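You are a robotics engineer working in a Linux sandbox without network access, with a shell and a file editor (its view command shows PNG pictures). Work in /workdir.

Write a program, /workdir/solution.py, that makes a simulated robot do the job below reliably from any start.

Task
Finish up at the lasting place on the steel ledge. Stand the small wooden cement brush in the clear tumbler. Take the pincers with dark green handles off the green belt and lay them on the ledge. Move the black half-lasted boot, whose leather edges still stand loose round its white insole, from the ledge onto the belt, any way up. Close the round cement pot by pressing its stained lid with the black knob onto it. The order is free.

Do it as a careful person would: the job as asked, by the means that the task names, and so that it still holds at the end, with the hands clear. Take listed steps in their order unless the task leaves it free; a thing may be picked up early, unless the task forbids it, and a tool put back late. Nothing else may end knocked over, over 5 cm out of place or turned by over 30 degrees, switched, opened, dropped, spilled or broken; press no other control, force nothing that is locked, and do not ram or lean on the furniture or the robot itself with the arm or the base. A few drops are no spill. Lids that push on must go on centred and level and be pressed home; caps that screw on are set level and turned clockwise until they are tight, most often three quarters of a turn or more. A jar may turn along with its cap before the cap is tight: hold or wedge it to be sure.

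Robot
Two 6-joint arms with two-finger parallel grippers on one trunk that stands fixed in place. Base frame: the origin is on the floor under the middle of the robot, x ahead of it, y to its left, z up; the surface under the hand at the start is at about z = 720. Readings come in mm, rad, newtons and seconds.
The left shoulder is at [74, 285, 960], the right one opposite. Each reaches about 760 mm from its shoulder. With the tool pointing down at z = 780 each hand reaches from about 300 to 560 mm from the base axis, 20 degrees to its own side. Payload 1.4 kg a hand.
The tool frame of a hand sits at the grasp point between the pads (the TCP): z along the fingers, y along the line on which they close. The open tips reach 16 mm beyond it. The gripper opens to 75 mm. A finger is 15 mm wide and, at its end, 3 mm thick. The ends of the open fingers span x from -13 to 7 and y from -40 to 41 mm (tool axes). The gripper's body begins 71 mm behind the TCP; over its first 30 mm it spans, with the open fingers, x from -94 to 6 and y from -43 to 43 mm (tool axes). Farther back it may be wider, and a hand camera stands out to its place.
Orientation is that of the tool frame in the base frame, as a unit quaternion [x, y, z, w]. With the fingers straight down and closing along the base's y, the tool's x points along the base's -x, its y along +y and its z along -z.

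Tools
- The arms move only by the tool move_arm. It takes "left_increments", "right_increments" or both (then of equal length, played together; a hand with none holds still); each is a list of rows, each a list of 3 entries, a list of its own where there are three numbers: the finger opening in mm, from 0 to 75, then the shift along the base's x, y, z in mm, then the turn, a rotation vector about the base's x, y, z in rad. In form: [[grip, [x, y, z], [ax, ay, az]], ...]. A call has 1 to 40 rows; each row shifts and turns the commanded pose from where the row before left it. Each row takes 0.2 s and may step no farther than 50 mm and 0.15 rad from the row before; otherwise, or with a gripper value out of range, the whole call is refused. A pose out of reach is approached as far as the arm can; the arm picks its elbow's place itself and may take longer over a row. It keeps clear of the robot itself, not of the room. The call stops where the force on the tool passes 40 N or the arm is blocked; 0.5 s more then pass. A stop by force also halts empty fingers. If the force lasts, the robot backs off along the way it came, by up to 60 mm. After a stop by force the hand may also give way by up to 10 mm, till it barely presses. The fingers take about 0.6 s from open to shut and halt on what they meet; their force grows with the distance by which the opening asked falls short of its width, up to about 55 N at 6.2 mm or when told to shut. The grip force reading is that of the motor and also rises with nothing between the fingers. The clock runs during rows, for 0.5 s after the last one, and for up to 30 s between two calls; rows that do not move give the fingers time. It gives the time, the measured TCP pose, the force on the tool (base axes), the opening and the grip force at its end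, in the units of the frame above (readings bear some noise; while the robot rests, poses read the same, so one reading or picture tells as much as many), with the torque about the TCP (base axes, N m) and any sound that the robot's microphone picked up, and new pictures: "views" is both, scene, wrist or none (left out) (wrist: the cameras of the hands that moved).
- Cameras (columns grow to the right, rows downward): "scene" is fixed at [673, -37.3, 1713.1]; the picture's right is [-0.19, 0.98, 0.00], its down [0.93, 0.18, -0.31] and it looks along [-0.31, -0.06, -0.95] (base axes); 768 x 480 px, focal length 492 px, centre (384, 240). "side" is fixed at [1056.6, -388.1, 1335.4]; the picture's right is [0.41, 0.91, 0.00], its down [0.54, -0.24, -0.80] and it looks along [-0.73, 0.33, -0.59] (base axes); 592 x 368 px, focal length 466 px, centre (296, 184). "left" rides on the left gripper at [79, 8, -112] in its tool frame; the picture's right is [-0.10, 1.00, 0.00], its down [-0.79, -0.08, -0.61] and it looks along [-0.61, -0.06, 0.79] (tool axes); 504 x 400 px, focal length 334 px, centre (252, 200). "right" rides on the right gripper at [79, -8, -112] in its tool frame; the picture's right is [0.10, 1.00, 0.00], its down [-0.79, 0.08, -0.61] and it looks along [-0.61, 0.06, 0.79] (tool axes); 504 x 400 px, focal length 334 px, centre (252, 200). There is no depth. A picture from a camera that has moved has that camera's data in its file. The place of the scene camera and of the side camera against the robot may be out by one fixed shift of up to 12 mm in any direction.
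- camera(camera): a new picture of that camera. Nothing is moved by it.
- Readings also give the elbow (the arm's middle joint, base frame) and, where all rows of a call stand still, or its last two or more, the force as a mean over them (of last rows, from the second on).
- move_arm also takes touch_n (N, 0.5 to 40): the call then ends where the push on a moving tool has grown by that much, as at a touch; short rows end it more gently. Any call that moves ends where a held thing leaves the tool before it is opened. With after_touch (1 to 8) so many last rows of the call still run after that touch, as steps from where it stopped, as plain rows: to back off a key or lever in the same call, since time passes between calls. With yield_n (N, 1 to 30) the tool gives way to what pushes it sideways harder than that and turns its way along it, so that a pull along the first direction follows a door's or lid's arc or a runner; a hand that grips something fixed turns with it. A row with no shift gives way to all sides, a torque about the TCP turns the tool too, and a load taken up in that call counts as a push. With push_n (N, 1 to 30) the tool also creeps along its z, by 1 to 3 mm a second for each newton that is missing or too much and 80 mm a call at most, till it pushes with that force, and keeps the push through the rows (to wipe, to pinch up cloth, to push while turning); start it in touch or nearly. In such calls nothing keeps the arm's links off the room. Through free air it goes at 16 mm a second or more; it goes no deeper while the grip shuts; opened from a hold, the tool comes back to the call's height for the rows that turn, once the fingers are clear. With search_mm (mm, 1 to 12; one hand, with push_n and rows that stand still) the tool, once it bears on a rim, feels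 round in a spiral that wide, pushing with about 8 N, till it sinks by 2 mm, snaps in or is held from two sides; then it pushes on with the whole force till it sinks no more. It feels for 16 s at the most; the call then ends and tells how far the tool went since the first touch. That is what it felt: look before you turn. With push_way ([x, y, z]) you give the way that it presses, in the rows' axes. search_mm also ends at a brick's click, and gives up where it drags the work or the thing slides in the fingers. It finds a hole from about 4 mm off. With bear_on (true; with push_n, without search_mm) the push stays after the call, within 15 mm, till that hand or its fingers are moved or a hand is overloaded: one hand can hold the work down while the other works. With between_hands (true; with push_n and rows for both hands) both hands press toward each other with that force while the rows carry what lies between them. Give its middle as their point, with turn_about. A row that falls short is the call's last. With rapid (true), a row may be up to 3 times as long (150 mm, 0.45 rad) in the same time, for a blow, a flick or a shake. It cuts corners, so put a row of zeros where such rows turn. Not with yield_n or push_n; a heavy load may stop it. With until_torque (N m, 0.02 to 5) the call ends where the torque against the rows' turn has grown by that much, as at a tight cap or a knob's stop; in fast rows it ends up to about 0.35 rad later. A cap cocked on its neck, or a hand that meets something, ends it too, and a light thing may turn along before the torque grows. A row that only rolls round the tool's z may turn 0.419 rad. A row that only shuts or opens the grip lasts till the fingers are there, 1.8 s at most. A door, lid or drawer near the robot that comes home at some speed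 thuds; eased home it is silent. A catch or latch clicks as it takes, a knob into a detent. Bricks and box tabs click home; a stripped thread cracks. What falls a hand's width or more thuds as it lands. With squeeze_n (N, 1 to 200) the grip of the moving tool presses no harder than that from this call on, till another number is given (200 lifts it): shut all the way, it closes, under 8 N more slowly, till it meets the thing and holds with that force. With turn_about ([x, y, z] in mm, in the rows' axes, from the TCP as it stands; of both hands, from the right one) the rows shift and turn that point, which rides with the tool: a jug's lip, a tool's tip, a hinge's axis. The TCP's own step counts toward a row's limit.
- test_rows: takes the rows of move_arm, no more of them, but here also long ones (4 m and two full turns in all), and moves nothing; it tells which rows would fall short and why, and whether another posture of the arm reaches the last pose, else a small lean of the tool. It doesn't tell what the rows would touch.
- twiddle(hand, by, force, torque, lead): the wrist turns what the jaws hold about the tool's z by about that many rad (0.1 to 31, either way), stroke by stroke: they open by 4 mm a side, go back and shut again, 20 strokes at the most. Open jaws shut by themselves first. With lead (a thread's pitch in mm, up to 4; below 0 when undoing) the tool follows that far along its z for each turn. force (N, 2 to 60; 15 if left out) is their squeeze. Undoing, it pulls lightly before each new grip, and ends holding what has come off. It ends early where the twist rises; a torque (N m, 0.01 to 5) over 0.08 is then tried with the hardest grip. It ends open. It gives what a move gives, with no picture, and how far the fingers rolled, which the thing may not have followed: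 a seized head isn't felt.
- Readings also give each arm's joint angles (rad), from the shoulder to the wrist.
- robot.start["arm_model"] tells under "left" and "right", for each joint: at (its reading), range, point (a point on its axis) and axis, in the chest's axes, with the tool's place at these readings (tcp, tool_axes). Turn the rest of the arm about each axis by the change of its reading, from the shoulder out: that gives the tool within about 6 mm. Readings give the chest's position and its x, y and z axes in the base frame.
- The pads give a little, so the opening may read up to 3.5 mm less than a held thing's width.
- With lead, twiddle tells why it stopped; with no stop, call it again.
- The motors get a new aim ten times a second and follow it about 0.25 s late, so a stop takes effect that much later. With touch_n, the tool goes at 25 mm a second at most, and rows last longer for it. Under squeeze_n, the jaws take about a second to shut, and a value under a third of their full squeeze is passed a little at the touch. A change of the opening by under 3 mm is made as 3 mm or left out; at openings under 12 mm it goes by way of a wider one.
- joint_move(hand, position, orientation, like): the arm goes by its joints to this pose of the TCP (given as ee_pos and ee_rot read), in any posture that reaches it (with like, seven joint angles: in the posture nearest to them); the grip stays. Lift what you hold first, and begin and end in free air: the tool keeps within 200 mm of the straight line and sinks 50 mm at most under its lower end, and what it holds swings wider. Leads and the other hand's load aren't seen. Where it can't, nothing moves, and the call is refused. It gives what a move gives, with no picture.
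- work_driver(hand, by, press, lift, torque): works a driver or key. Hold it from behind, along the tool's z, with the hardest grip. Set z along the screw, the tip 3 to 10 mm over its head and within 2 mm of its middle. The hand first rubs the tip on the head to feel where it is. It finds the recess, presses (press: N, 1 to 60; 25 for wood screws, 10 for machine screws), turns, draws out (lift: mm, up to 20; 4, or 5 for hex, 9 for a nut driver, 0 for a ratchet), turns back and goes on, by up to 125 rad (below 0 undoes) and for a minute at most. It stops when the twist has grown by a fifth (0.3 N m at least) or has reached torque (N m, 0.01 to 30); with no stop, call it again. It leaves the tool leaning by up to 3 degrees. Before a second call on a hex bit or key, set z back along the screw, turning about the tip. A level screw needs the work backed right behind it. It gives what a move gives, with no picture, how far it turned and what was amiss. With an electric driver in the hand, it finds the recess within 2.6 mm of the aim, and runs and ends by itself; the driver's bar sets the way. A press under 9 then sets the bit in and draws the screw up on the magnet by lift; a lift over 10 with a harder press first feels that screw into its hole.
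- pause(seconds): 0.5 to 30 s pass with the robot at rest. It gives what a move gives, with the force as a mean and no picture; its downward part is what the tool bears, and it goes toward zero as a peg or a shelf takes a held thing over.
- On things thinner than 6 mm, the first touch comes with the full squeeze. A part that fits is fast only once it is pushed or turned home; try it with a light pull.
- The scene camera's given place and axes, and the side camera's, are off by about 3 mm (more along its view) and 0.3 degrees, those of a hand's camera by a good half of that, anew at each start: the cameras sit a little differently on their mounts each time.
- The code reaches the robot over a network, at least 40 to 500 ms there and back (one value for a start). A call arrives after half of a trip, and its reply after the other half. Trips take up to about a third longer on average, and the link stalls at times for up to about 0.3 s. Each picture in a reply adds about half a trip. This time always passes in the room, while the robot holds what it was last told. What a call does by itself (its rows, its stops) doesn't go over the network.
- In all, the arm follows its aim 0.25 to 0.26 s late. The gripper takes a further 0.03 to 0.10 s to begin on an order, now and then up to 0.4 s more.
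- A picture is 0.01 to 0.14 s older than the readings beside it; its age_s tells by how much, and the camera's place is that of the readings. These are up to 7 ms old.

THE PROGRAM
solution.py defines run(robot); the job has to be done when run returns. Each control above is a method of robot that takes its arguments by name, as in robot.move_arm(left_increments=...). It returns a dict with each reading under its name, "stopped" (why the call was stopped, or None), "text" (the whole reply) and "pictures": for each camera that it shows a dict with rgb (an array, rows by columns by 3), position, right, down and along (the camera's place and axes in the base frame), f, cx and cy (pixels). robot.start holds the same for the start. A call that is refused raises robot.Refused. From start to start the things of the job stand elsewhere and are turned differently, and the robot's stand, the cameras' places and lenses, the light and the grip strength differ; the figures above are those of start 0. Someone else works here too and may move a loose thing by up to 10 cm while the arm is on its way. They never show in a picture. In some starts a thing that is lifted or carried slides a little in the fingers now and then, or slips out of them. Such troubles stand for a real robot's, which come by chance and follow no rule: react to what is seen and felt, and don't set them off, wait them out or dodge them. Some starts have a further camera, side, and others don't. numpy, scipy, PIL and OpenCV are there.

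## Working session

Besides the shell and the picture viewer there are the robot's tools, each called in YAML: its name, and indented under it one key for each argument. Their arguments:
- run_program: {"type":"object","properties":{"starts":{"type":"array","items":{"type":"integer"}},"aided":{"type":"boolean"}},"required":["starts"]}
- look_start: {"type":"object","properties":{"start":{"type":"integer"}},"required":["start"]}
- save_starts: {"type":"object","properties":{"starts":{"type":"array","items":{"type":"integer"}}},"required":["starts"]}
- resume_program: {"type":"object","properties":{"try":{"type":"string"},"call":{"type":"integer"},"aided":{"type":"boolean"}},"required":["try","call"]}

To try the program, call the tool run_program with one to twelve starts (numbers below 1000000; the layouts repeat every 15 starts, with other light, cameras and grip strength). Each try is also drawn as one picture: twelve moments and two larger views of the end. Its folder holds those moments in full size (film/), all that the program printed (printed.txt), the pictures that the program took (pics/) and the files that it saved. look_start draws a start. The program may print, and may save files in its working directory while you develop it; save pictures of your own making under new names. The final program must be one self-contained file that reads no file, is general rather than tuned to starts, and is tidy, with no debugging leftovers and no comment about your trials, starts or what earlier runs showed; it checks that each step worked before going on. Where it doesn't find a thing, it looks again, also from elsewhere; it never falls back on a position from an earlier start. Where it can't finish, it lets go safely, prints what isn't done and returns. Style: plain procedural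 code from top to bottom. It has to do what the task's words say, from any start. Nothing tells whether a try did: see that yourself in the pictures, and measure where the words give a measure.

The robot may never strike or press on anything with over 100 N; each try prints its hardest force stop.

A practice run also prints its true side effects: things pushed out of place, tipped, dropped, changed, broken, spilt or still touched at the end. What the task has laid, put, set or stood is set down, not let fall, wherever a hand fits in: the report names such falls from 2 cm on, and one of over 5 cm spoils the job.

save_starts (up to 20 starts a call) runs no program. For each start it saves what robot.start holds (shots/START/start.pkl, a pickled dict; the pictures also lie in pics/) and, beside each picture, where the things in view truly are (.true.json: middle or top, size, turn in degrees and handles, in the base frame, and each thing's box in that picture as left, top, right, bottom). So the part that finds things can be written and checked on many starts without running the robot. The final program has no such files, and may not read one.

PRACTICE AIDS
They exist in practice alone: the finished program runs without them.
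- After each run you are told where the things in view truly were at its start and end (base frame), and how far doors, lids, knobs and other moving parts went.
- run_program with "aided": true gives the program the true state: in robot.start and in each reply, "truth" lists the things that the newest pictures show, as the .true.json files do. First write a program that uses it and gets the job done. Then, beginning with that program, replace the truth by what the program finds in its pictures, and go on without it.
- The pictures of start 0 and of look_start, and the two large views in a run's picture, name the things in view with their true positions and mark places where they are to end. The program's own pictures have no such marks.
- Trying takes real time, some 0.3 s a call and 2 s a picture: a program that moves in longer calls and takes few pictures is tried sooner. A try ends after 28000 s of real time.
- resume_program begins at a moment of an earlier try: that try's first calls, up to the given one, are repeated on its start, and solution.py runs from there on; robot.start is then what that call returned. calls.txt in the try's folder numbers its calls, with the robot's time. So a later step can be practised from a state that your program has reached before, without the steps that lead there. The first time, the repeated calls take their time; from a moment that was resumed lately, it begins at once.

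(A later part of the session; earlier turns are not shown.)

run_program:
  starts: [167,173,163,174,172,165]

```text
start 167: the program ran to its end; ended at 967 s after 555 calls; force stops 0; side effects: tea glass was pushed out of place; picture: runs/028_start167/film.png
truly, at the start (base frame, mm): cement brush middle [457.0, -310.0, 720.0], turned 0.0 degrees; tea glass top [351.0, 8.0, 732.0], turned -12.0 degrees; lasting pincers middle [691.0, -161.0, 724.0], turned -145.0 degrees; steel ledge top [307.0, 350.0, 720.0], turned 0.0 degrees; half-lasted boot middle [330.0, -181.0, 755.0], turned -89.0 degrees; cement pot middle [292.0, -403.0, 751.0], turned -164.0 degrees; tumbler middle [351.0, 8.0, 766.0], turned -12.0 degrees; outer heel margin of the first open boot middle [246.0, -130.0, 790.0], turned to 72.0 degrees (shut 0.0, open 125.0); outer ball margin of the first open boot middle [247.0, -203.0, 799.0], turned to 72.0 degrees (shut 0.0, open 125.0); inner heel margin of the first open boot middle [241.0, -135.0, 730.0], turned to 72.0 degrees (shut 0.0, open 125.0); lasted boot middle [516.0, 116.0, 749.0], turned 84.0 degrees; inner ball margin of the first open boot middle [241.0, -209.0, 731.0], turned to 72.0 degrees (shut 0.0, open 125.0); cement pot lid middle [510.0, -400.0, 733.0], turned 0.0 degrees; start button middle [551.0, -717.0, 788.0], slid to -0.0 (shut 0.0, open 4.0)
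truly, at the end (base frame, mm): cement brush middle [463.0, -272.0, 721.0], turned -158.0 degrees; tea glass top [211.0, 143.0, 732.0], turned -42.0 degrees; lasting pincers middle [308.0, 131.0, 728.0], turned -135.0 degrees; steel ledge top [307.0, 350.0, 720.0], turned 0.0 degrees; half-lasted boot middle [330.0, -181.0, 755.0], turned -89.0 degrees; cement pot middle [292.0, -402.0, 751.0], turned -164.0 degrees; cement pot lid middle [292.0, -402.0, 792.0], turned -12.0 degrees; lasted boot middle [526.0, 446.0, 779.0], turned -19.0 degrees; outer ball margin of the first open boot middle [247.0, -203.0, 799.0], turned to 71.9 degrees (shut 0.0, open 125.0); lasted boot middle [543.0, 638.0, 779.0], turned 2.0 degrees; start button middle [551.0, -717.0, 788.0], slid to -0.0 (shut 0.0, open 4.0); inner ball margin of the first open boot middle [241.0, -209.0, 731.0], turned to 72.1 degrees (shut 0.0, open 125.0)
truly, parts that move: outer heel margin of the first open boot turns from 0 (shut) to 125 (open) degrees: 72 at the start, 71.9 to 72 on the way, 71.9 at the end; outer ball margin of the first open boot turns from 0 (shut) to 125 (open) degrees: 72 at the start, 71.9 to 72 on the way, 71.9 at the end; inner heel margin of the first open boot turns from 0 (shut) to 125 (open) degrees: 72 at the start, 72 to 72.1 on the way, 72.1 at the end; inner ball margin of the first open boot turns from 0 (shut) to 125 (open) degrees: 72 at the start, 72 to 72.1 on the way, 72.1 at the end; start button slides from 0 (shut) to 4 (open) mm: -0 at the start, -0 to -0 on the way, -0 at the end; green pincer handle turns from 0 (shut) to 32 (open) degrees: 12.9 at the start, -0 to 12.9 on the way, 0 at the end; belt direction switch turns from -40 (shut) to 40 (open)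 degrees: -40 at the start, -40 to -40 on the way, -40 at the end; stop button slides from 0 (shut) to 4 (open) mm: -0 at the start, -0 to -0 on the way, -0 at the end
Trouble in standing the brush in the tumbler: the tumbler has moved
Trouble in standing the brush in the tumbler: the tumbler has moved
Trouble in standing the brush in the tumbler: the tumbler has moved
Trouble in standing the brush in the tumbler: the tumbler has moved
Trouble in standing the brush in the tumbler: the arm stopped: stopped in row 8 (right hand): the held thing left the tool; the commanded pose is now the measured one
Trouble in standing the brush in the tumbler: the tumbler has moved
Trouble in moving the boot onto the belt: there is no room for the boot on the belt
Trouble in moving the boot onto the belt: there is no room for the boot on the belt
Trouble in moving the boot onto the belt: there is no room for the boot on the belt
Trouble in moving the boot onto the belt: there is no room for the boot on the belt
Trouble in moving the boot onto the belt: there is no room for the boot on the belt
Trouble in moving the boot onto the belt: there is no room for the boot on the belt
Trouble in standing the brush in the tumbler: the tumbler has moved
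Trouble in standing the brush in the tumbler: the arm stopped: stopped in row 14 (right hand): the held thing left the tool; the commanded pose is now the measured one
Trouble in standing the brush in the tumbler: the tumbler has moved
Trouble in standing the brush in the tumbler: the tumbler has moved
Trouble in standing the brush in the tumbler: the arm stopped: stopped in row 7 (right hand): the held thing left the tool; the commanded pose is now the measured one
Trouble in standing the brush in the tumbler: the arm stopped: stopped in row 5 (right hand): the held thing left the tool; the commanded pose is now the measured one
Trouble in moving the boot onto the belt: there is no room for the boot on the belt
Trouble in moving the boot onto the belt: there is no room for the boot on the belt
Trouble in moving the boot onto the belt: there is no room for the boot on the belt
Trouble in moving the boot onto the belt: there is no room for the boot on the belt
Trouble in moving the boot onto the belt: there is no room for the boot on the belt
Trouble in moving the boot onto the belt: there is no room for the boot on the belt
Not done: standing the brush in the tumbler; moving the boot onto the belt

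start 173: the program ran to its end; ended at 449 s after 255 calls; force stops 0; side effects: none; picture: runs/028_start173/film.png
truly, at the start (base frame, mm): cement brush middle [457.0, -310.0, 720.0], turned 0.0 degrees; tea glass top [259.0, 94.0, 732.0], turned -95.0 degrees; lasting pincers middle [648.0, -157.0, 724.0], turned 166.0 degrees; steel ledge top [307.0, 350.0, 720.0], turned 0.0 degrees; half-lasted boot middle [330.0, -181.0, 755.0], turned -89.0 degrees; cement pot middle [259.0, -432.0, 751.0], turned -21.0 degrees; tumbler middle [259.0, 94.0, 766.0], turned -95.0 degrees; outer heel margin of the first open boot middle [246.0, -130.0, 790.0], turned to 72.0 degrees (shut 0.0, open 125.0); outer ball margin of the first open boot middle [247.0, -203.0, 799.0], turned to 72.0 degrees (shut 0.0, open 125.0); inner heel margin of the first open boot middle [241.0, -135.0, 730.0], turned to 72.0 degrees (shut 0.0, open 125.0); cement pot lid middle [510.0, -400.0, 733.0], turned 0.0 degrees; inner ball margin of the first open boot middle [241.0, -209.0, 731.0], turned to 72.0 degrees (shut 0.0, open 125.0); lasted boot middle [516.0, 116.0, 749.0], turned 84.0 degrees; green pincer handle middle [660.0, -134.0, 724.0], turned to 12.9 degrees (shut 0.0, open 32.0)
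truly, at the end (base frame, mm): cement brush middle [269.0, 130.0, 816.0], turned 169.0 degrees; tea glass top [261.0, 98.0, 732.0], turned -95.0 degrees; lasting pincers middle [311.0, -271.0, 728.0], turned 120.0 degrees; steel ledge top [307.0, 350.0, 720.0], turned 0.0 degrees; half-lasted boot middle [567.0, -177.0, 751.0], turned -87.0 degrees; cement pot middle [260.0, -432.0, 751.0], turned -21.0 degrees; cement pot lid middle [260.0, -432.0, 792.0], turned -22.0 degrees; green pincer handle middle [325.0, -276.0, 728.0], turned to -0.0 degrees (shut 0.0, open 32.0); lasted boot middle [526.0, 446.0, 779.0], turned -19.0 degrees; lasted boot middle [543.0, 638.0, 779.0], turned 2.0 degrees; start button middle [551.0, -717.0, 788.0], slid to -0.0 (shut 0.0, open 4.0)
truly, parts that move: outer heel margin of the first open boot turns from 0 (shut) to 125 (open) degrees: 72 at the start, 71.8 to 72 on the way, 71.8 at the end; outer ball margin of the first open boot turns from 0 (shut) to 125 (open) degrees: 72 at the start, 71.8 to 72 on the way, 71.8 at the end; inner heel margin of the first open boot turns from 0 (shut) to 125 (open) degrees: 72 at the start, 72 to 72.2 on the way, 72.2 at the end; inner ball margin of the first open boot turns from 0 (shut) to 125 (open) degrees: 72 at the start, 72 to 72.2 on the way, 72.2 at the end; green pincer handle turns from 0 (shut) to 32 (open) degrees: 12.9 at the start, -0 to 12.9 on the way, -0 at the end; start button slides from 0 (shut) to 4 (open) mm: -0 at the start, -0 to -0 on the way, -0 at the end; belt direction switch turns from -40 (shut) to 40 (open) degrees: -40 at the start, -40 to -40 on the way, -40 at the end; stop button slides from 0 (shut) to 4 (open) mm: -0 at the start, -0 to -0 on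 the way, -0 at the end
All done.

start 163: the program ran to its end; ended at 494 s after 315 calls; force stops 0; side effects: none; picture: runs/028_start163/film.png
truly, at the start (base frame, mm): cement brush middle [457.0, -360.0, 720.0], turned 0.0 degrees; tea glass top [260.0, 109.0, 732.0], turned 24.0 degrees; lasting pincers middle [652.0, -115.0, 724.0], turned 179.0 degrees; steel ledge top [307.0, 300.0, 720.0], turned 0.0 degrees; half-lasted boot middle [330.0, -231.0, 755.0], turned -89.0 degrees; cement pot middle [309.0, -444.0, 751.0], turned -92.0 degrees; tumbler middle [260.0, 109.0, 766.0], turned 24.0 degrees; outer ball margin of the first open boot middle [247.0, -253.0, 799.0], turned to 72.0 degrees (shut 0.0, open 125.0); outer heel margin of the first open boot middle [246.0, -180.0, 790.0], turned to 72.0 degrees (shut 0.0, open 125.0); lasted boot middle [516.0, 66.0, 749.0], turned 84.0 degrees; inner heel margin of the first open boot middle [241.0, -185.0, 730.0], turned to 72.0 degrees (shut 0.0, open 125.0); inner ball margin of the first open boot middle [241.0, -259.0, 731.0], turned to 72.0 degrees (shut 0.0, open 125.0); cement pot lid middle [510.0, -450.0, 733.0], turned 0.0 degrees
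truly, at the end (base frame, mm): cement brush middle [269.0, 142.0, 816.0], turned 163.0 degrees; tea glass top [260.0, 110.0, 732.0], turned 24.0 degrees; lasting pincers middle [307.0, -303.0, 728.0], turned -134.0 degrees; steel ledge top [307.0, 300.0, 720.0], turned 0.0 degrees; half-lasted boot middle [573.0, -227.0, 751.0], turned -83.0 degrees; cement pot middle [310.0, -444.0, 751.0], turned -92.0 degrees; cement pot lid middle [310.0, -444.0, 792.0], turned -12.0 degrees; green pincer handle middle [308.0, -288.0, 728.0], turned to -0.0 degrees (shut 0.0, open 32.0); lasted boot middle [526.0, 396.0, 779.0], turned -19.0 degrees; start button middle [551.0, -767.0, 788.0], slid to -0.0 (shut 0.0, open 4.0)
truly, parts that move: outer ball margin of the first open boot turns from 0 (shut) to 125 (open) degrees: 72 at the start, 71.8 to 72 on the way, 71.8 at the end; outer heel margin of the first open boot turns from 0 (shut) to 125 (open) degrees: 72 at the start, 71.8 to 72 on the way, 71.8 at the end; inner heel margin of the first open boot turns from 0 (shut) to 125 (open) degrees: 72 at the start, 69.6 to 72.1 on the way, 70.1 at the end; inner ball margin of the first open boot turns from 0 (shut) to 125 (open) degrees: 72 at the start, 72 to 72.2 on the way, 72.2 at the end; green pincer handle turns from 0 (shut) to 32 (open) degrees: 12.9 at the start, -0 to 12.9 on the way, -0 at the end; start button slides from 0 (shut) to 4 (open) mm: -0 at the start, -0 to -0 on the way, -0 at the end; belt direction switch turns from -40 (shut) to 40 (open) degrees: -40 at the start, -40 to -40 on the way, -40 at the end; stop button slides from 0 (shut) to 4 (open) mm: -0 at the start, -0 to -0 on the way, -0 at the end
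Trouble in standing the brush in the tumbler: the arm stopped: stopped in row 8 (right hand): the held thing left the tool; the commanded pose is now the measured one
Trouble in standing the brush in the tumbler: the arm stopped: stopped in row 7 (right hand): the held thing left the tool; the commanded pose is now the measured one
All done.

start 174: the program ran to its end; ended at 315 s after 212 calls; force stops 0; side effects: none; picture: runs/028_start174/film.png
truly, at the start (base frame, mm): cement brush middle [457.0, -310.0, 720.0], turned 0.0 degrees; tea glass top [304.0, 24.0, 732.0], turned 110.0 degrees; lasting pincers middle [596.0, -134.0, 724.0], turned -44.0 degrees; steel ledge top [307.0, 350.0, 720.0], turned 0.0 degrees; half-lasted boot middle [330.0, -181.0, 755.0], turned -89.0 degrees; cement pot middle [240.0, -410.0, 751.0], turned -39.0 degrees; tumbler middle [304.0, 24.0, 766.0], turned 110.0 degrees; outer heel margin of the first open boot middle [246.0, -130.0, 790.0], turned to 72.0 degrees (shut 0.0, open 125.0); outer ball margin of the first open boot middle [247.0, -203.0, 799.0], turned to 72.0 degrees (shut 0.0, open 125.0); inner heel margin of the first open boot middle [241.0, -135.0, 730.0], turned to 72.0 degrees (shut 0.0, open 125.0); inner ball margin of the first open boot middle [241.0, -209.0, 731.0], turned to 72.0 degrees (shut 0.0, open 125.0); lasted boot middle [516.0, 116.0, 749.0], turned 84.0 degrees; cement pot lid middle [510.0, -400.0, 733.0], turned 0.0 degrees; green pincer handle middle [574.0, -147.0, 724.0], turned to 12.9 degrees (shut 0.0, open 32.0)
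truly, at the end (base frame, mm): cement brush middle [325.0, 58.0, 816.0], turned 150.0 degrees; tea glass top [308.0, 30.0, 732.0], turned 111.0 degrees; lasting pincers middle [310.0, -305.0, 728.0], turned -46.0 degrees; steel ledge top [307.0, 350.0, 720.0], turned 0.0 degrees; half-lasted boot middle [566.0, -175.0, 751.0], turned -84.0 degrees; cement pot middle [240.0, -410.0, 751.0], turned -39.0 degrees; cement pot lid middle [240.0, -410.0, 792.0], turned -17.0 degrees; green pincer handle middle [296.0, -303.0, 728.0], turned to 0.0 degrees (shut 0.0, open 32.0); lasted boot middle [526.0, 446.0, 779.0], turned -19.0 degrees
truly, parts that move: outer heel margin of the first open boot turns from 0 (shut) to 125 (open) degrees: 72 at the start, 71.8 to 72 on the way, 71.8 at the end; outer ball margin of the first open boot turns from 0 (shut) to 125 (open) degrees: 72 at the start, 71.9 to 72 on the way, 71.9 at the end; inner heel margin of the first open boot turns from 0 (shut) to 125 (open) degrees: 72 at the start, 72 to 72.1 on the way, 72.1 at the end; inner ball margin of the first open boot turns from 0 (shut) to 125 (open) degrees: 72 at the start, 72 to 72.1 on the way, 72.1 at the end; green pincer handle turns from 0 (shut) to 32 (open) degrees: 12.9 at the start, -0 to 12.9 on the way, 0 at the end; line lamp switch turns from -12 (shut) to 12 (open) degrees: 12 at the start, 12 to 12 on the way, 12 at the end
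All done.

start 172: the program ran to its end; ended at 464 s after 258 calls; force stops 0; side effects: none; picture: runs/028_start172/film.png
truly, at the start (base frame, mm): cement brush middle [457.0, -310.0, 720.0], turned 0.0 degrees; tea glass top [361.0, 114.0, 732.0], turned 83.0 degrees; lasting pincers middle [582.0, -103.0, 724.0], turned 148.0 degrees; steel ledge top [307.0, 350.0, 720.0], turned 0.0 degrees; half-lasted boot middle [330.0, -181.0, 755.0], turned -89.0 degrees; cement pot middle [334.0, -503.0, 751.0], turned 179.0 degrees; outer ball margin of the first open boot middle [247.0, -203.0, 799.0], turned to 72.0 degrees (shut 0.0, open 125.0); outer heel margin of the first open boot middle [246.0, -130.0, 790.0], turned to 72.0 degrees (shut 0.0, open 125.0); tumbler middle [361.0, 114.0, 766.0], turned 83.0 degrees; inner heel margin of the first open boot middle [241.0, -135.0, 730.0], turned to 72.0 degrees (shut 0.0, open 125.0); inner ball margin of the first open boot middle [241.0, -209.0, 731.0], turned to 72.0 degrees (shut 0.0, open 125.0); lasted boot middle [516.0, 116.0, 749.0], turned 84.0 degrees; cement pot lid middle [510.0, -400.0, 733.0], turned 0.0 degrees; green pincer handle middle [601.0, -85.0, 724.0], turned to 12.9 degrees (shut 0.0, open 32.0)
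truly, at the end (base frame, mm): cement brush middle [377.0, 146.0, 816.0], turned 156.0 degrees; tea glass top [362.0, 116.0, 732.0], turned 83.0 degrees; lasting pincers middle [307.0, -118.0, 728.0], turned -135.0 degrees; steel ledge top [307.0, 350.0, 720.0], turned 0.0 degrees; half-lasted boot middle [565.0, -315.0, 751.0], turned -83.0 degrees; cement pot middle [337.0, -503.0, 751.0], turned -180.0 degrees; cement pot lid middle [337.0, -503.0, 792.0], turned -24.0 degrees; flask cap middle [152.0, 722.0, 636.0], turned 0.0 degrees; outer ball margin of the first open boot middle [485.0, -346.0, 795.0], turned to 71.8 degrees (shut 0.0, open 125.0); inner ball margin of the first open boot middle [480.0, -352.0, 727.0], turned to 72.2 degrees (shut 0.0, open 125.0); start button middle [551.0, -717.0, 788.0], slid to -0.0 (shut 0.0, open 4.0); lasted boot middle [526.0, 446.0, 779.0], turned -19.0 degrees; outer heel margin of the first open boot middle [476.0, -273.0, 786.0], turned to 71.8 degrees (shut 0.0, open 125.0); lasted boot middle [543.0, 638.0, 779.0], turned 2.0 degrees; stop button middle [551.0, -783.0, 788.0], slid to -0.0 (shut 0.0, open 4.0)
truly, parts that move: outer ball margin of the first open boot turns from 0 (shut) to 125 (open) degrees: 72 at the start, 71.8 to 72 on the way, 71.8 at the end; outer heel margin of the first open boot turns from 0 (shut) to 125 (open) degrees: 72 at the start, 71.8 to 72 on the way, 71.8 at the end; inner heel margin of the first open boot turns from 0 (shut) to 125 (open) degrees: 72 at the start, 71.2 to 72.1 on the way, 71.4 at the end; inner ball margin of the first open boot turns from 0 (shut) to 125 (open) degrees: 72 at the start, 72 to 72.2 on the way, 72.2 at the end; green pincer handle turns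 from 0 (shut) to 32 (open) degrees: 12.9 at the start, -0 to 12.9 on the way, 0 at the end; start button slides from 0 (shut) to 4 (open) mm: -0 at the start, -0 to -0 on the way, -0 at the end; belt direction switch turns from -40 (shut) to 40 (open) degrees: -40 at the start, -40 to -40 on the way, -40 at the end; stop button slides from 0 (shut) to 4 (open) mm: -0 at the start, -0 to -0 on the way, -0 at the end
Trouble in standing the brush in the tumbler: the arm stopped: stopped in row 7 (right hand): the held thing left the tool; the commanded pose is now the measured one
Trouble in standing the brush in the tumbler: the arm stopped: stopped in row 8 (right hand): the held thing left the tool; the commanded pose is now the measured one
Trouble in laying the pincers on the ledge: the arm stopped: stopped in row 11 (right hand): the held thing left the tool; the commanded pose is now the measured one
All done.

start 165: the program ran to its end; ended at 476 s after 286 calls; force stops 0; side effects: none; picture: runs/028_start165/film.png
truly, at the start (base frame, mm): cement brush middle [457.0, -310.0, 720.0], turned 0.0 degrees; tea glass top [245.0, 147.0, 732.0], turned -98.0 degrees; lasting pincers middle [604.0, -134.0, 724.0], turned -177.0 degrees; steel ledge top [307.0, 350.0, 720.0], turned 0.0 degrees; half-lasted boot middle [330.0, -181.0, 755.0], turned -89.0 degrees; cement pot middle [279.0, -411.0, 751.0], turned -172.0 degrees; outer heel margin of the first open boot middle [246.0, -130.0, 790.0], turned to 72.0 degrees (shut 0.0, open 125.0); outer ball margin of the first open boot middle [247.0, -203.0, 799.0], turned to 72.0 degrees (shut 0.0, open 125.0); tumbler middle [245.0, 147.0, 766.0], turned -98.0 degrees; inner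 heel margin of the first open boot middle [241.0, -135.0, 730.0], turned to 72.0 degrees (shut 0.0, open 125.0); cement pot lid middle [510.0, -400.0, 733.0], turned 0.0 degrees; lasted boot middle [516.0, 116.0, 749.0], turned 84.0 degrees; green pincer handle middle [609.0, -109.0, 724.0], turned to 12.9 degrees (shut 0.0, open 32.0)
truly, at the end (base frame, mm): cement brush middle [253.0, 180.0, 816.0], turned 79.0 degrees; tea glass top [245.0, 148.0, 732.0], turned -98.0 degrees; lasting pincers middle [314.0, -258.0, 728.0], turned -61.0 degrees; steel ledge top [307.0, 350.0, 720.0], turned 0.0 degrees; half-lasted boot middle [567.0, -177.0, 751.0], turned -85.0 degrees; cement pot middle [281.0, -410.0, 751.0], turned -173.0 degrees; cement pot lid middle [281.0, -410.0, 792.0], turned -15.0 degrees; green pincer handle middle [300.0, -253.0, 728.0], turned to 0.0 degrees (shut 0.0, open 32.0); lasted boot middle [526.0, 446.0, 779.0], turned -19.0 degrees; lasted boot middle [543.0, 638.0, 779.0], turned 2.0 degrees
truly, parts that move: outer heel margin of the first open boot turns from 0 (shut) to 125 (open) degrees: 72 at the start, 71.8 to 72 on the way, 71.8 at the end; outer ball margin of the first open boot turns from 0 (shut) to 125 (open) degrees: 72 at the start, 71.8 to 72 on the way, 71.8 at the end; inner heel margin of the first open boot turns from 0 (shut) to 125 (open) degrees: 72 at the start, 72 to 72.2 on the way, 72.2 at the end; green pincer handle turns from 0 (shut) to 32 (open) degrees: 12.9 at the start, -0 to 12.9 on the way, 0 at the end; inner ball margin of the first open boot turns from 0 (shut) to 125 (open) degrees: 72.2 at the start, 72.2 to 72.2 on the way, 72.2 at the end; belt direction switch turns from -40 (shut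) to 40 (open) degrees: -40 at the start, -40 to -40 on the way, -40 at the end
Trouble in standing the brush in the tumbler: the arm stopped: stopped in row 20 (right hand): the held thing left the tool; the commanded pose is now the measured one
All done.
```

```bash
cd /workdir/dev; ls; cat nt.sh; sh nt.sh 028 167 163 172 165 | head -300
```

```text
cl.py
dbg.py
dump.py
ed.py
jl.py
mk.sh
mkdata.py
mks.py
nt.sh
off.py
old
p1_core.py
p2_calib.py
p3_see.py
p4_plan.py
p5_task.py
p6_jobs.py
sh.py
t1.py
t10.py
t11.py
t12.py
t13.py
t14.py
t15.py
t16.py
t17.py
t2.py
t3.py
t4.py
t5.py
t6.py
t7.py
t8.py
t9.py
t_plan.py
t_scene.py
t_seq.py
x_bal.py
x_body.py
x_cal.py
x_lid.py
x_s.py
# usage: sh nt.sh RUNNO start... : short notes (things shown only when they change)
n=$1; shift
python - $n "$@" <<'P'
import sys,re
for s in sys.argv[2:]:
    print('==',s);last={};out=''
    for l in open(f'/workdir/runs/{sys.argv[1]}_start{s}/notes.txt'):
        l=re.sub(r' w[0-9.]* s[0-9]+','',l.strip());l=re.sub(r' p\[[^]]*\]','',l)
        if 'survey' in l:
            th={m[0]:(int(m[1]),int(m[2]),m[3]) for m in re.findall(r'([a-z]{3})\[(-?\d+), (-?\d+)\]([0-9.]+)',l)}
            ch=[f'{k}{v}'.replace("'",'').replace(' ','') for k,v in th.items() if k not in last or abs(v[0]-last[k][0])+abs(v[1]-last[k][1])>4]+[f'NO-{k}' for k in last if k not in th]
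            last=th;out+='\nS'+l.split()[0]+' '+' '.join(ch)+' | '
        else: out+=re.sub(r'\s+',' ',l).replace('check ','')+'; '
    print(out.strip())
P
== 167
S38 lid(504,-394,0.94) pot(279,-390,0.70) tum(345,15,0.87) bru(451,-305,0.43) pin(687,-149,0.68) boo(263,-260,0.80) | 41 pot [ 9. -9.] 0.78/1.00; 44 lid [ 0. -1.5] 0.97/1.00; 49 lid [0. 0.] 0.71/0.83; 55 down [-0.4 -0.5 -2. ] F0; 56 shut 22.2; 67 rim [1.6 1.1 0. ] 0.20 F-2; 70 over F2; 77 contact F7; 83 pressed F28; 89 lid lean 1.4 0.76; 
S92 lid(286,-398,0.60) pot(286,-398,0.60) | 95 tumbler [0. 1.5] 0.87/1.00; 98 brush [-3. -2.] 0.36/0.47; 103 brush [1. 2.] 0.34/0.50; 113 down [ 2.2 -2.5 -0.8] F10; 114 shut 7.7; 119 scene [16.5 9. 0. ] 0.26 F2; 
S128 bru(455,-303,0.53) | 131 tumbler [3. 3.] 0.86/1.00; 134 brush [-3. -2.] 0.36/0.47; 138 brush [1. 2.] 0.35/0.49; 143 down [ 0.2 -0.9 -0. ] F9; 144 shut 7.5; 150 scene [ 37.5 -18. 0. ] 0.25 F3; 
S159 bru(453,-299,0.53) | 162 tumbler [3. 3.] 0.86/1.00; 165 brush [-3. -3.] 0.35/0.47; 170 brush [0. 2.] 0.33/0.49; 179 down [ 2. -1.8 -0.8] F10; 180 shut 7.7; 185 scene [21. 12. 0.] 0.27 F2; 
S194 bru(458,-297,0.58) | 197 tumbler [3. 3.] 0.86/1.00; 200 brush [-3. -2.] 0.36/0.47; 204 brush [1. 2.] 0.35/0.48; 210 down [ 1.4 -1.2 -0.5] F9; 211 shut 7.5; 217 scene [15. 9. 0.] 0.25 F-0; 
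S226 bru(460,-294,0.57) | 229 tumbler [3. 3.] 0.85/1.00; 232 brush [-3. -2.] 0.36/0.47; 236 brush [1. 1.] 0.36/0.49; 244 down [ 1. -1.3 -0.8] F10; 245 shut 7.7; 
S251  | 254 tumbler [0. 1.5] 0.86/1.00; 257 brush [-3. -2.] 0.36/0.47; 260 brush [1. 1.] 0.34/0.48; 266 down [ 1.7 -1.4 -0.7] F11; 267 shut 7.7; 271 scene [15. 6. 0.] 0.27 F2; 
S280 bru(463,-295,0.58) | 
S284  | 
S288  | 
S292  | 
S296  | 
S300  | 
S304  | 307 pincers [-0.1 0.1] 0.70/1.00; 310 pincers [-0.7 0.7] 0.64/0.99; 318 down [ 3.1 -1.2 2.1] F9; 319 shut 25.4; 
S329 pin(588,-269,0.67) | 332 pincers [0.7 1.7] 0.46/0.74; 335 pincers [0.3 1.4] 0.55/0.82; 342 down [2.1 1.1 0.5] F9; 343 shut 43.5; 
S355 tum(210,147,0.58) pin(310,139,0.70) | 358 tumbler [-6. 7.5] 0.84/1.00; 361 brush [-3. -1.] 0.35/0.46; 364 brush [0. 0.] 0.36/0.50; 371 down [ 1.3 -0.9 -1.1] F9; 372 shut 7.7; 378 scene [-21. 25.5 0. ] 0.27 F1; 
S388  | 391 tumbler [-6. 7.5] 0.84/1.00; 394 brush [-3. -2.] 0.36/0.47; 398 brush [0. 1.] 0.36/0.50; 404 down [ 0.4 -1.4 -1. ] F8; 405 shut 7.5; 
S412 bru(447,-234,0.54) | 415 tumbler [-6. 7.5] 0.85/1.00; 418 brush [-3. -1.] 0.37/0.47; 422 brush [1. 0.] 0.38/0.50; 431 down [ 1. -2.2 -0.3] F9; 432 shut 7.8; 438 scene [10.5 -9. 0. ] 0.26 F0; 
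S446  | 449 tumbler [-6. 7.5] 0.85/1.00; 452 brush [-3. -1.] 0.37/0.46; 456 brush [1. 1.] 0.39/0.50; 463 down [ 1.5 -1.3 -0.8] F9; 464 shut 7.8; 470 scene [-21. 19.5 0. ] 0.27 F3; 
S478  | 481 tumbler [-6. 7.5] 0.84/1.00; 484 brush [-2. -2.] 0.38/0.47; 488 brush [0. 3.] 0.39/0.49; 494 down [ 0.9 -2.5 -0.3] F8; 495 shut 7.7; 
S503 bru(458,-230,0.59) | 506 tumbler [-6. 7.5] 0.82/1.00; 509 brush [-2. -1.] 0.38/0.45; 513 brush [1. 0.] 0.40/0.51; 522 down [ 3.8 -2.2 -0.9] F9; 523 shut 7.5; 
S531 bru(458,-267,0.62) | 
S535  | 
S539  | 
S543  | 
S547  | 
S551  | 
S555  |
== 163
S38 lid(501,-452,0.92) pot(300,-448,0.82) tum(250,111,0.82) bru(448,-362,0.39) pin(650,-113,0.62) boo(260,-309,0.83) | 41 pot [0. 0.] 0.81/1.00; 44 lid [0. 0.] 0.97/1.00; 48 lid [ 0. -0.] 0.76/0.87; 52 down [ 0.1 0.2 -2.6] F-0; 53 shut 22.3; 63 rim [-0.6 -0.7 0. ] 0.22 F-1; 68 over F-0; 77 contact F8; 85 pressed F28; 91 lid lean 1.1 0.77; 
S94 lid(300,-444,0.52) | 97 tumbler [0. 0.] 0.92/1.00; 100 brush [0. 0.] 0.32/0.44; 105 brush [0. 2.] 0.33/0.48; 111 down [ 0.1 -2.6 0.1] F8; 112 shut 7.7; 
S118 bru(443,-364,0.41) | 121 tumbler [0. 0.] 0.92/1.00; 124 brush [0. 0.] 0.33/0.45; 129 brush [0. 1.] 0.32/0.50; 137 down [ 0.8 -2.8 -0.5] F10; 138 shut 7.7; 
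S144  | 147 tumbler [0. 1.5] 0.92/1.00; 150 brush [-1. -1.] 0.34/0.46; 155 brush [1. 2.] 0.33/0.50; 163 down [ 2. -2.3 -0.2] F8; 164 shut 7.7; 171 scene [1.5 1.5 0. ] 0.59 F2; 182 lag 8.5 F1; 186 stood 1.00 22 F0; 
S190 bru(255,135,1.00) | 193 pincers [-0.1 0.5] 0.78/1.00; 198 pincers [ 0.1 -0.6] 0.72/0.97; 204 down [ 1.1 1. -0.2] F8; 205 shut 26.4; 
S215 pin(616,-161,0.65) | 218 pincers [0.7 1.8] 0.73/0.97; 222 pincers [-0. 0.7] 0.71/1.00; 229 down [-1.4 -0.5 -0.9] F10; 230 shut 25.2; 
S240 pin(582,-169,0.66) | 243 pincers [1.8 1.8] 0.53/0.77; 246 pincers [-0.1 1. ] 0.53/0.79; 254 down [-1.1 -0. -0.8] F8; 255 shut 43.2; 
S267 pin(551,-419,0.62) | 270 boot [3. 0.] 0.74/1.00; 273 boot [ 0. -3.] 0.75/1.00; 275 down [0.3 0.3 0.2] F2; 276 shut 38.2; 280 dragged F1; 
S288 boo(514,-311,0.92) | 291 pincers [3.8 1.9] 0.56/0.77; 296 pincers [2.1 1.7] 0.58/0.83; 304 down [-1.2 0.1 -1.4] F8; 305 shut 43.7; 
S315 pin(304,-299,0.48) |
== 172
S38 lid(498,-404,0.85) pot(321,-512,0.69) tum(343,116,0.80) bru(442,-314,0.58) pin(574,-103,0.63) boo(250,-264,0.82) | 41 pot [1.5 4.5] 0.75/1.00; 44 lid [-1.5 0. ] 0.95/1.00; 48 lid [1.5 0. ] 0.71/0.83; 55 down [ 2.8 -0.8 0.9] F0; 56 shut 22.7; 67 rim [-0.1 -0.9 0. ] 0.25 F-3; 72 over F-1; 82 contact F9; 90 pressed F26; 96 lid lean 1.4 0.67; 
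S99 lid(325,-508,0.52) pot(325,-508,0.52) | 102 tumbler [ 4.5 -3. ] 0.86/1.00; 105 brush [-3. 0.] 0.32/0.44; 108 brush [1. 2.] 0.35/0.49; 114 down [ 1. -0.2 -0.7] F9; 115 shut 8.0; 
S121  | 124 tumbler [ 6. -4.5] 0.87/1.00; 127 brush [-3. 0.] 0.34/0.46; 132 brush [1. 1.] 0.36/0.51; 138 down [-1.5 0. -0.1] F8; 139 shut 8.0; 
S145 bru(445,-325,0.70) | 148 tumbler [ 6. -3.] 0.87/1.00; 151 brush [-3. 1.] 0.35/0.45; 154 brush [1. 1.] 0.36/0.49; 161 down [ 0.6 -1.4 -0.8] F11; 162 shut 8.0; 168 scene [0. 0. 0.] 0.55 F2; 177 lag 7.5 F2; 181 stood 1.00 22 F-0; 
S185 bru(356,109,1.00) | 188 boot [3. 2.] 0.79/1.00; 192 boot [-1. -6.] 0.82/1.00; 194 down [-0.1 -0.7 1. ] F2; 195 shut 37.4; 199 dragged F-2; 
S208 boo(501,-404,0.95) | 211 pincers [ 1.7 -2.6] 0.53/0.75; 214 pincers [ 0.2 -0.7] 0.62/0.83; 221 down [ 1.3 2.1 -0.5] F9; 222 shut 43.5; 
S230 pin(497,-104,0.52) | 233 pincers [ 1. -1.] 0.42/0.66; 237 pincers [ 1.9 -2. ] 0.40/0.76; 245 down [-1.7 -0.5 -1.7] F8; 246 shut 43.7; 
S258 pin(298,-117,0.72) |
== 165
S38 lid(519,-406,0.92) pot(287,-422,0.75) tum(252,141,0.79) bru(466,-317,0.57) pin(618,-136,0.70) boo(276,-267,0.82) | 41 pot [3. 3.] 0.80/1.00; 44 lid [-1.5 -1.5] 0.98/1.00; 47 lid [0. 0.] 0.75/0.87; 51 down [-1.1 0.3 -2.1] F1; 52 shut 22.6; 62 rim [-1.2 -0.9 0. ] 0.29 F-1; 65 over F1; 72 contact F9; 78 pressed F29; 84 lid lean 1.5 0.81; 
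S87 lid(293,-416,0.45) pot(293,-416,0.45) | 90 tumbler [1.5 6. ] 0.90/1.00; 93 brush [-4. -1.] 0.34/0.46; 97 brush [1. 2.] 0.34/0.49; 103 down [ 1.2 -2.8 0.7] F9; 104 shut 8.0; 
S111 bru(512,-203,0.54) | 114 tumbler [1.5 6. ] 0.91/1.00; 117 brush [0. 1.] 0.56/0.80; 120 brush [1. 0.] 0.56/0.92; 132 down [4.6 1.1 0.1] F8; 133 shut 7.8; 
S144 bru(494,-268,0.55) pin(699,-153,0.67) | 147 tumbler [1.5 6. ] 0.91/1.00; 150 brush [-3. 2.] 0.40/0.45; 153 brush [1. 0.] 0.40/0.50; 160 down [ 2.3 -2.3 0.6] F9; 161 shut 8.0; 167 scene [ 1.5 -3. 0. ] 0.35 F-1; 176 lag 6.1 F1; 180 stood 1.00 22 F-0; 
S184 bru(262,159,1.00) | 187 pincers [-0.3 0.6] 0.78/1.00; 191 pincers [-0.5 1.1] 0.76/0.99; 198 down [ 0.5 -0.5 0. ] F8; 199 shut 27.4; 
S209 pin(566,-235,0.67) | 212 pincers [2.8 1.9] 0.50/0.73; 216 pincers [-0.9 1. ] 0.47/0.75; 223 down [-1.4 1.5 -0.2] F9; 224 shut 44.0; 
S236 pin(529,-437,0.62) | 239 boot [-1. 2.] 0.76/1.00; 243 boot [ 0. -3.] 0.78/1.00; 248 down [-1.1 -0.4 -0.2] F2; 249 shut 37.8; 253 dragged F-1; 
S262 boo(523,-267,0.92) | 265 pincers [-3. -3.] 0.53/0.79; 269 pincers [ 0. -1.] 0.48/0.81; 275 down [-1.1 0.4 -0.1] F10; 276 shut 42.8; 
S286 pin(322,-257,0.65) |
```

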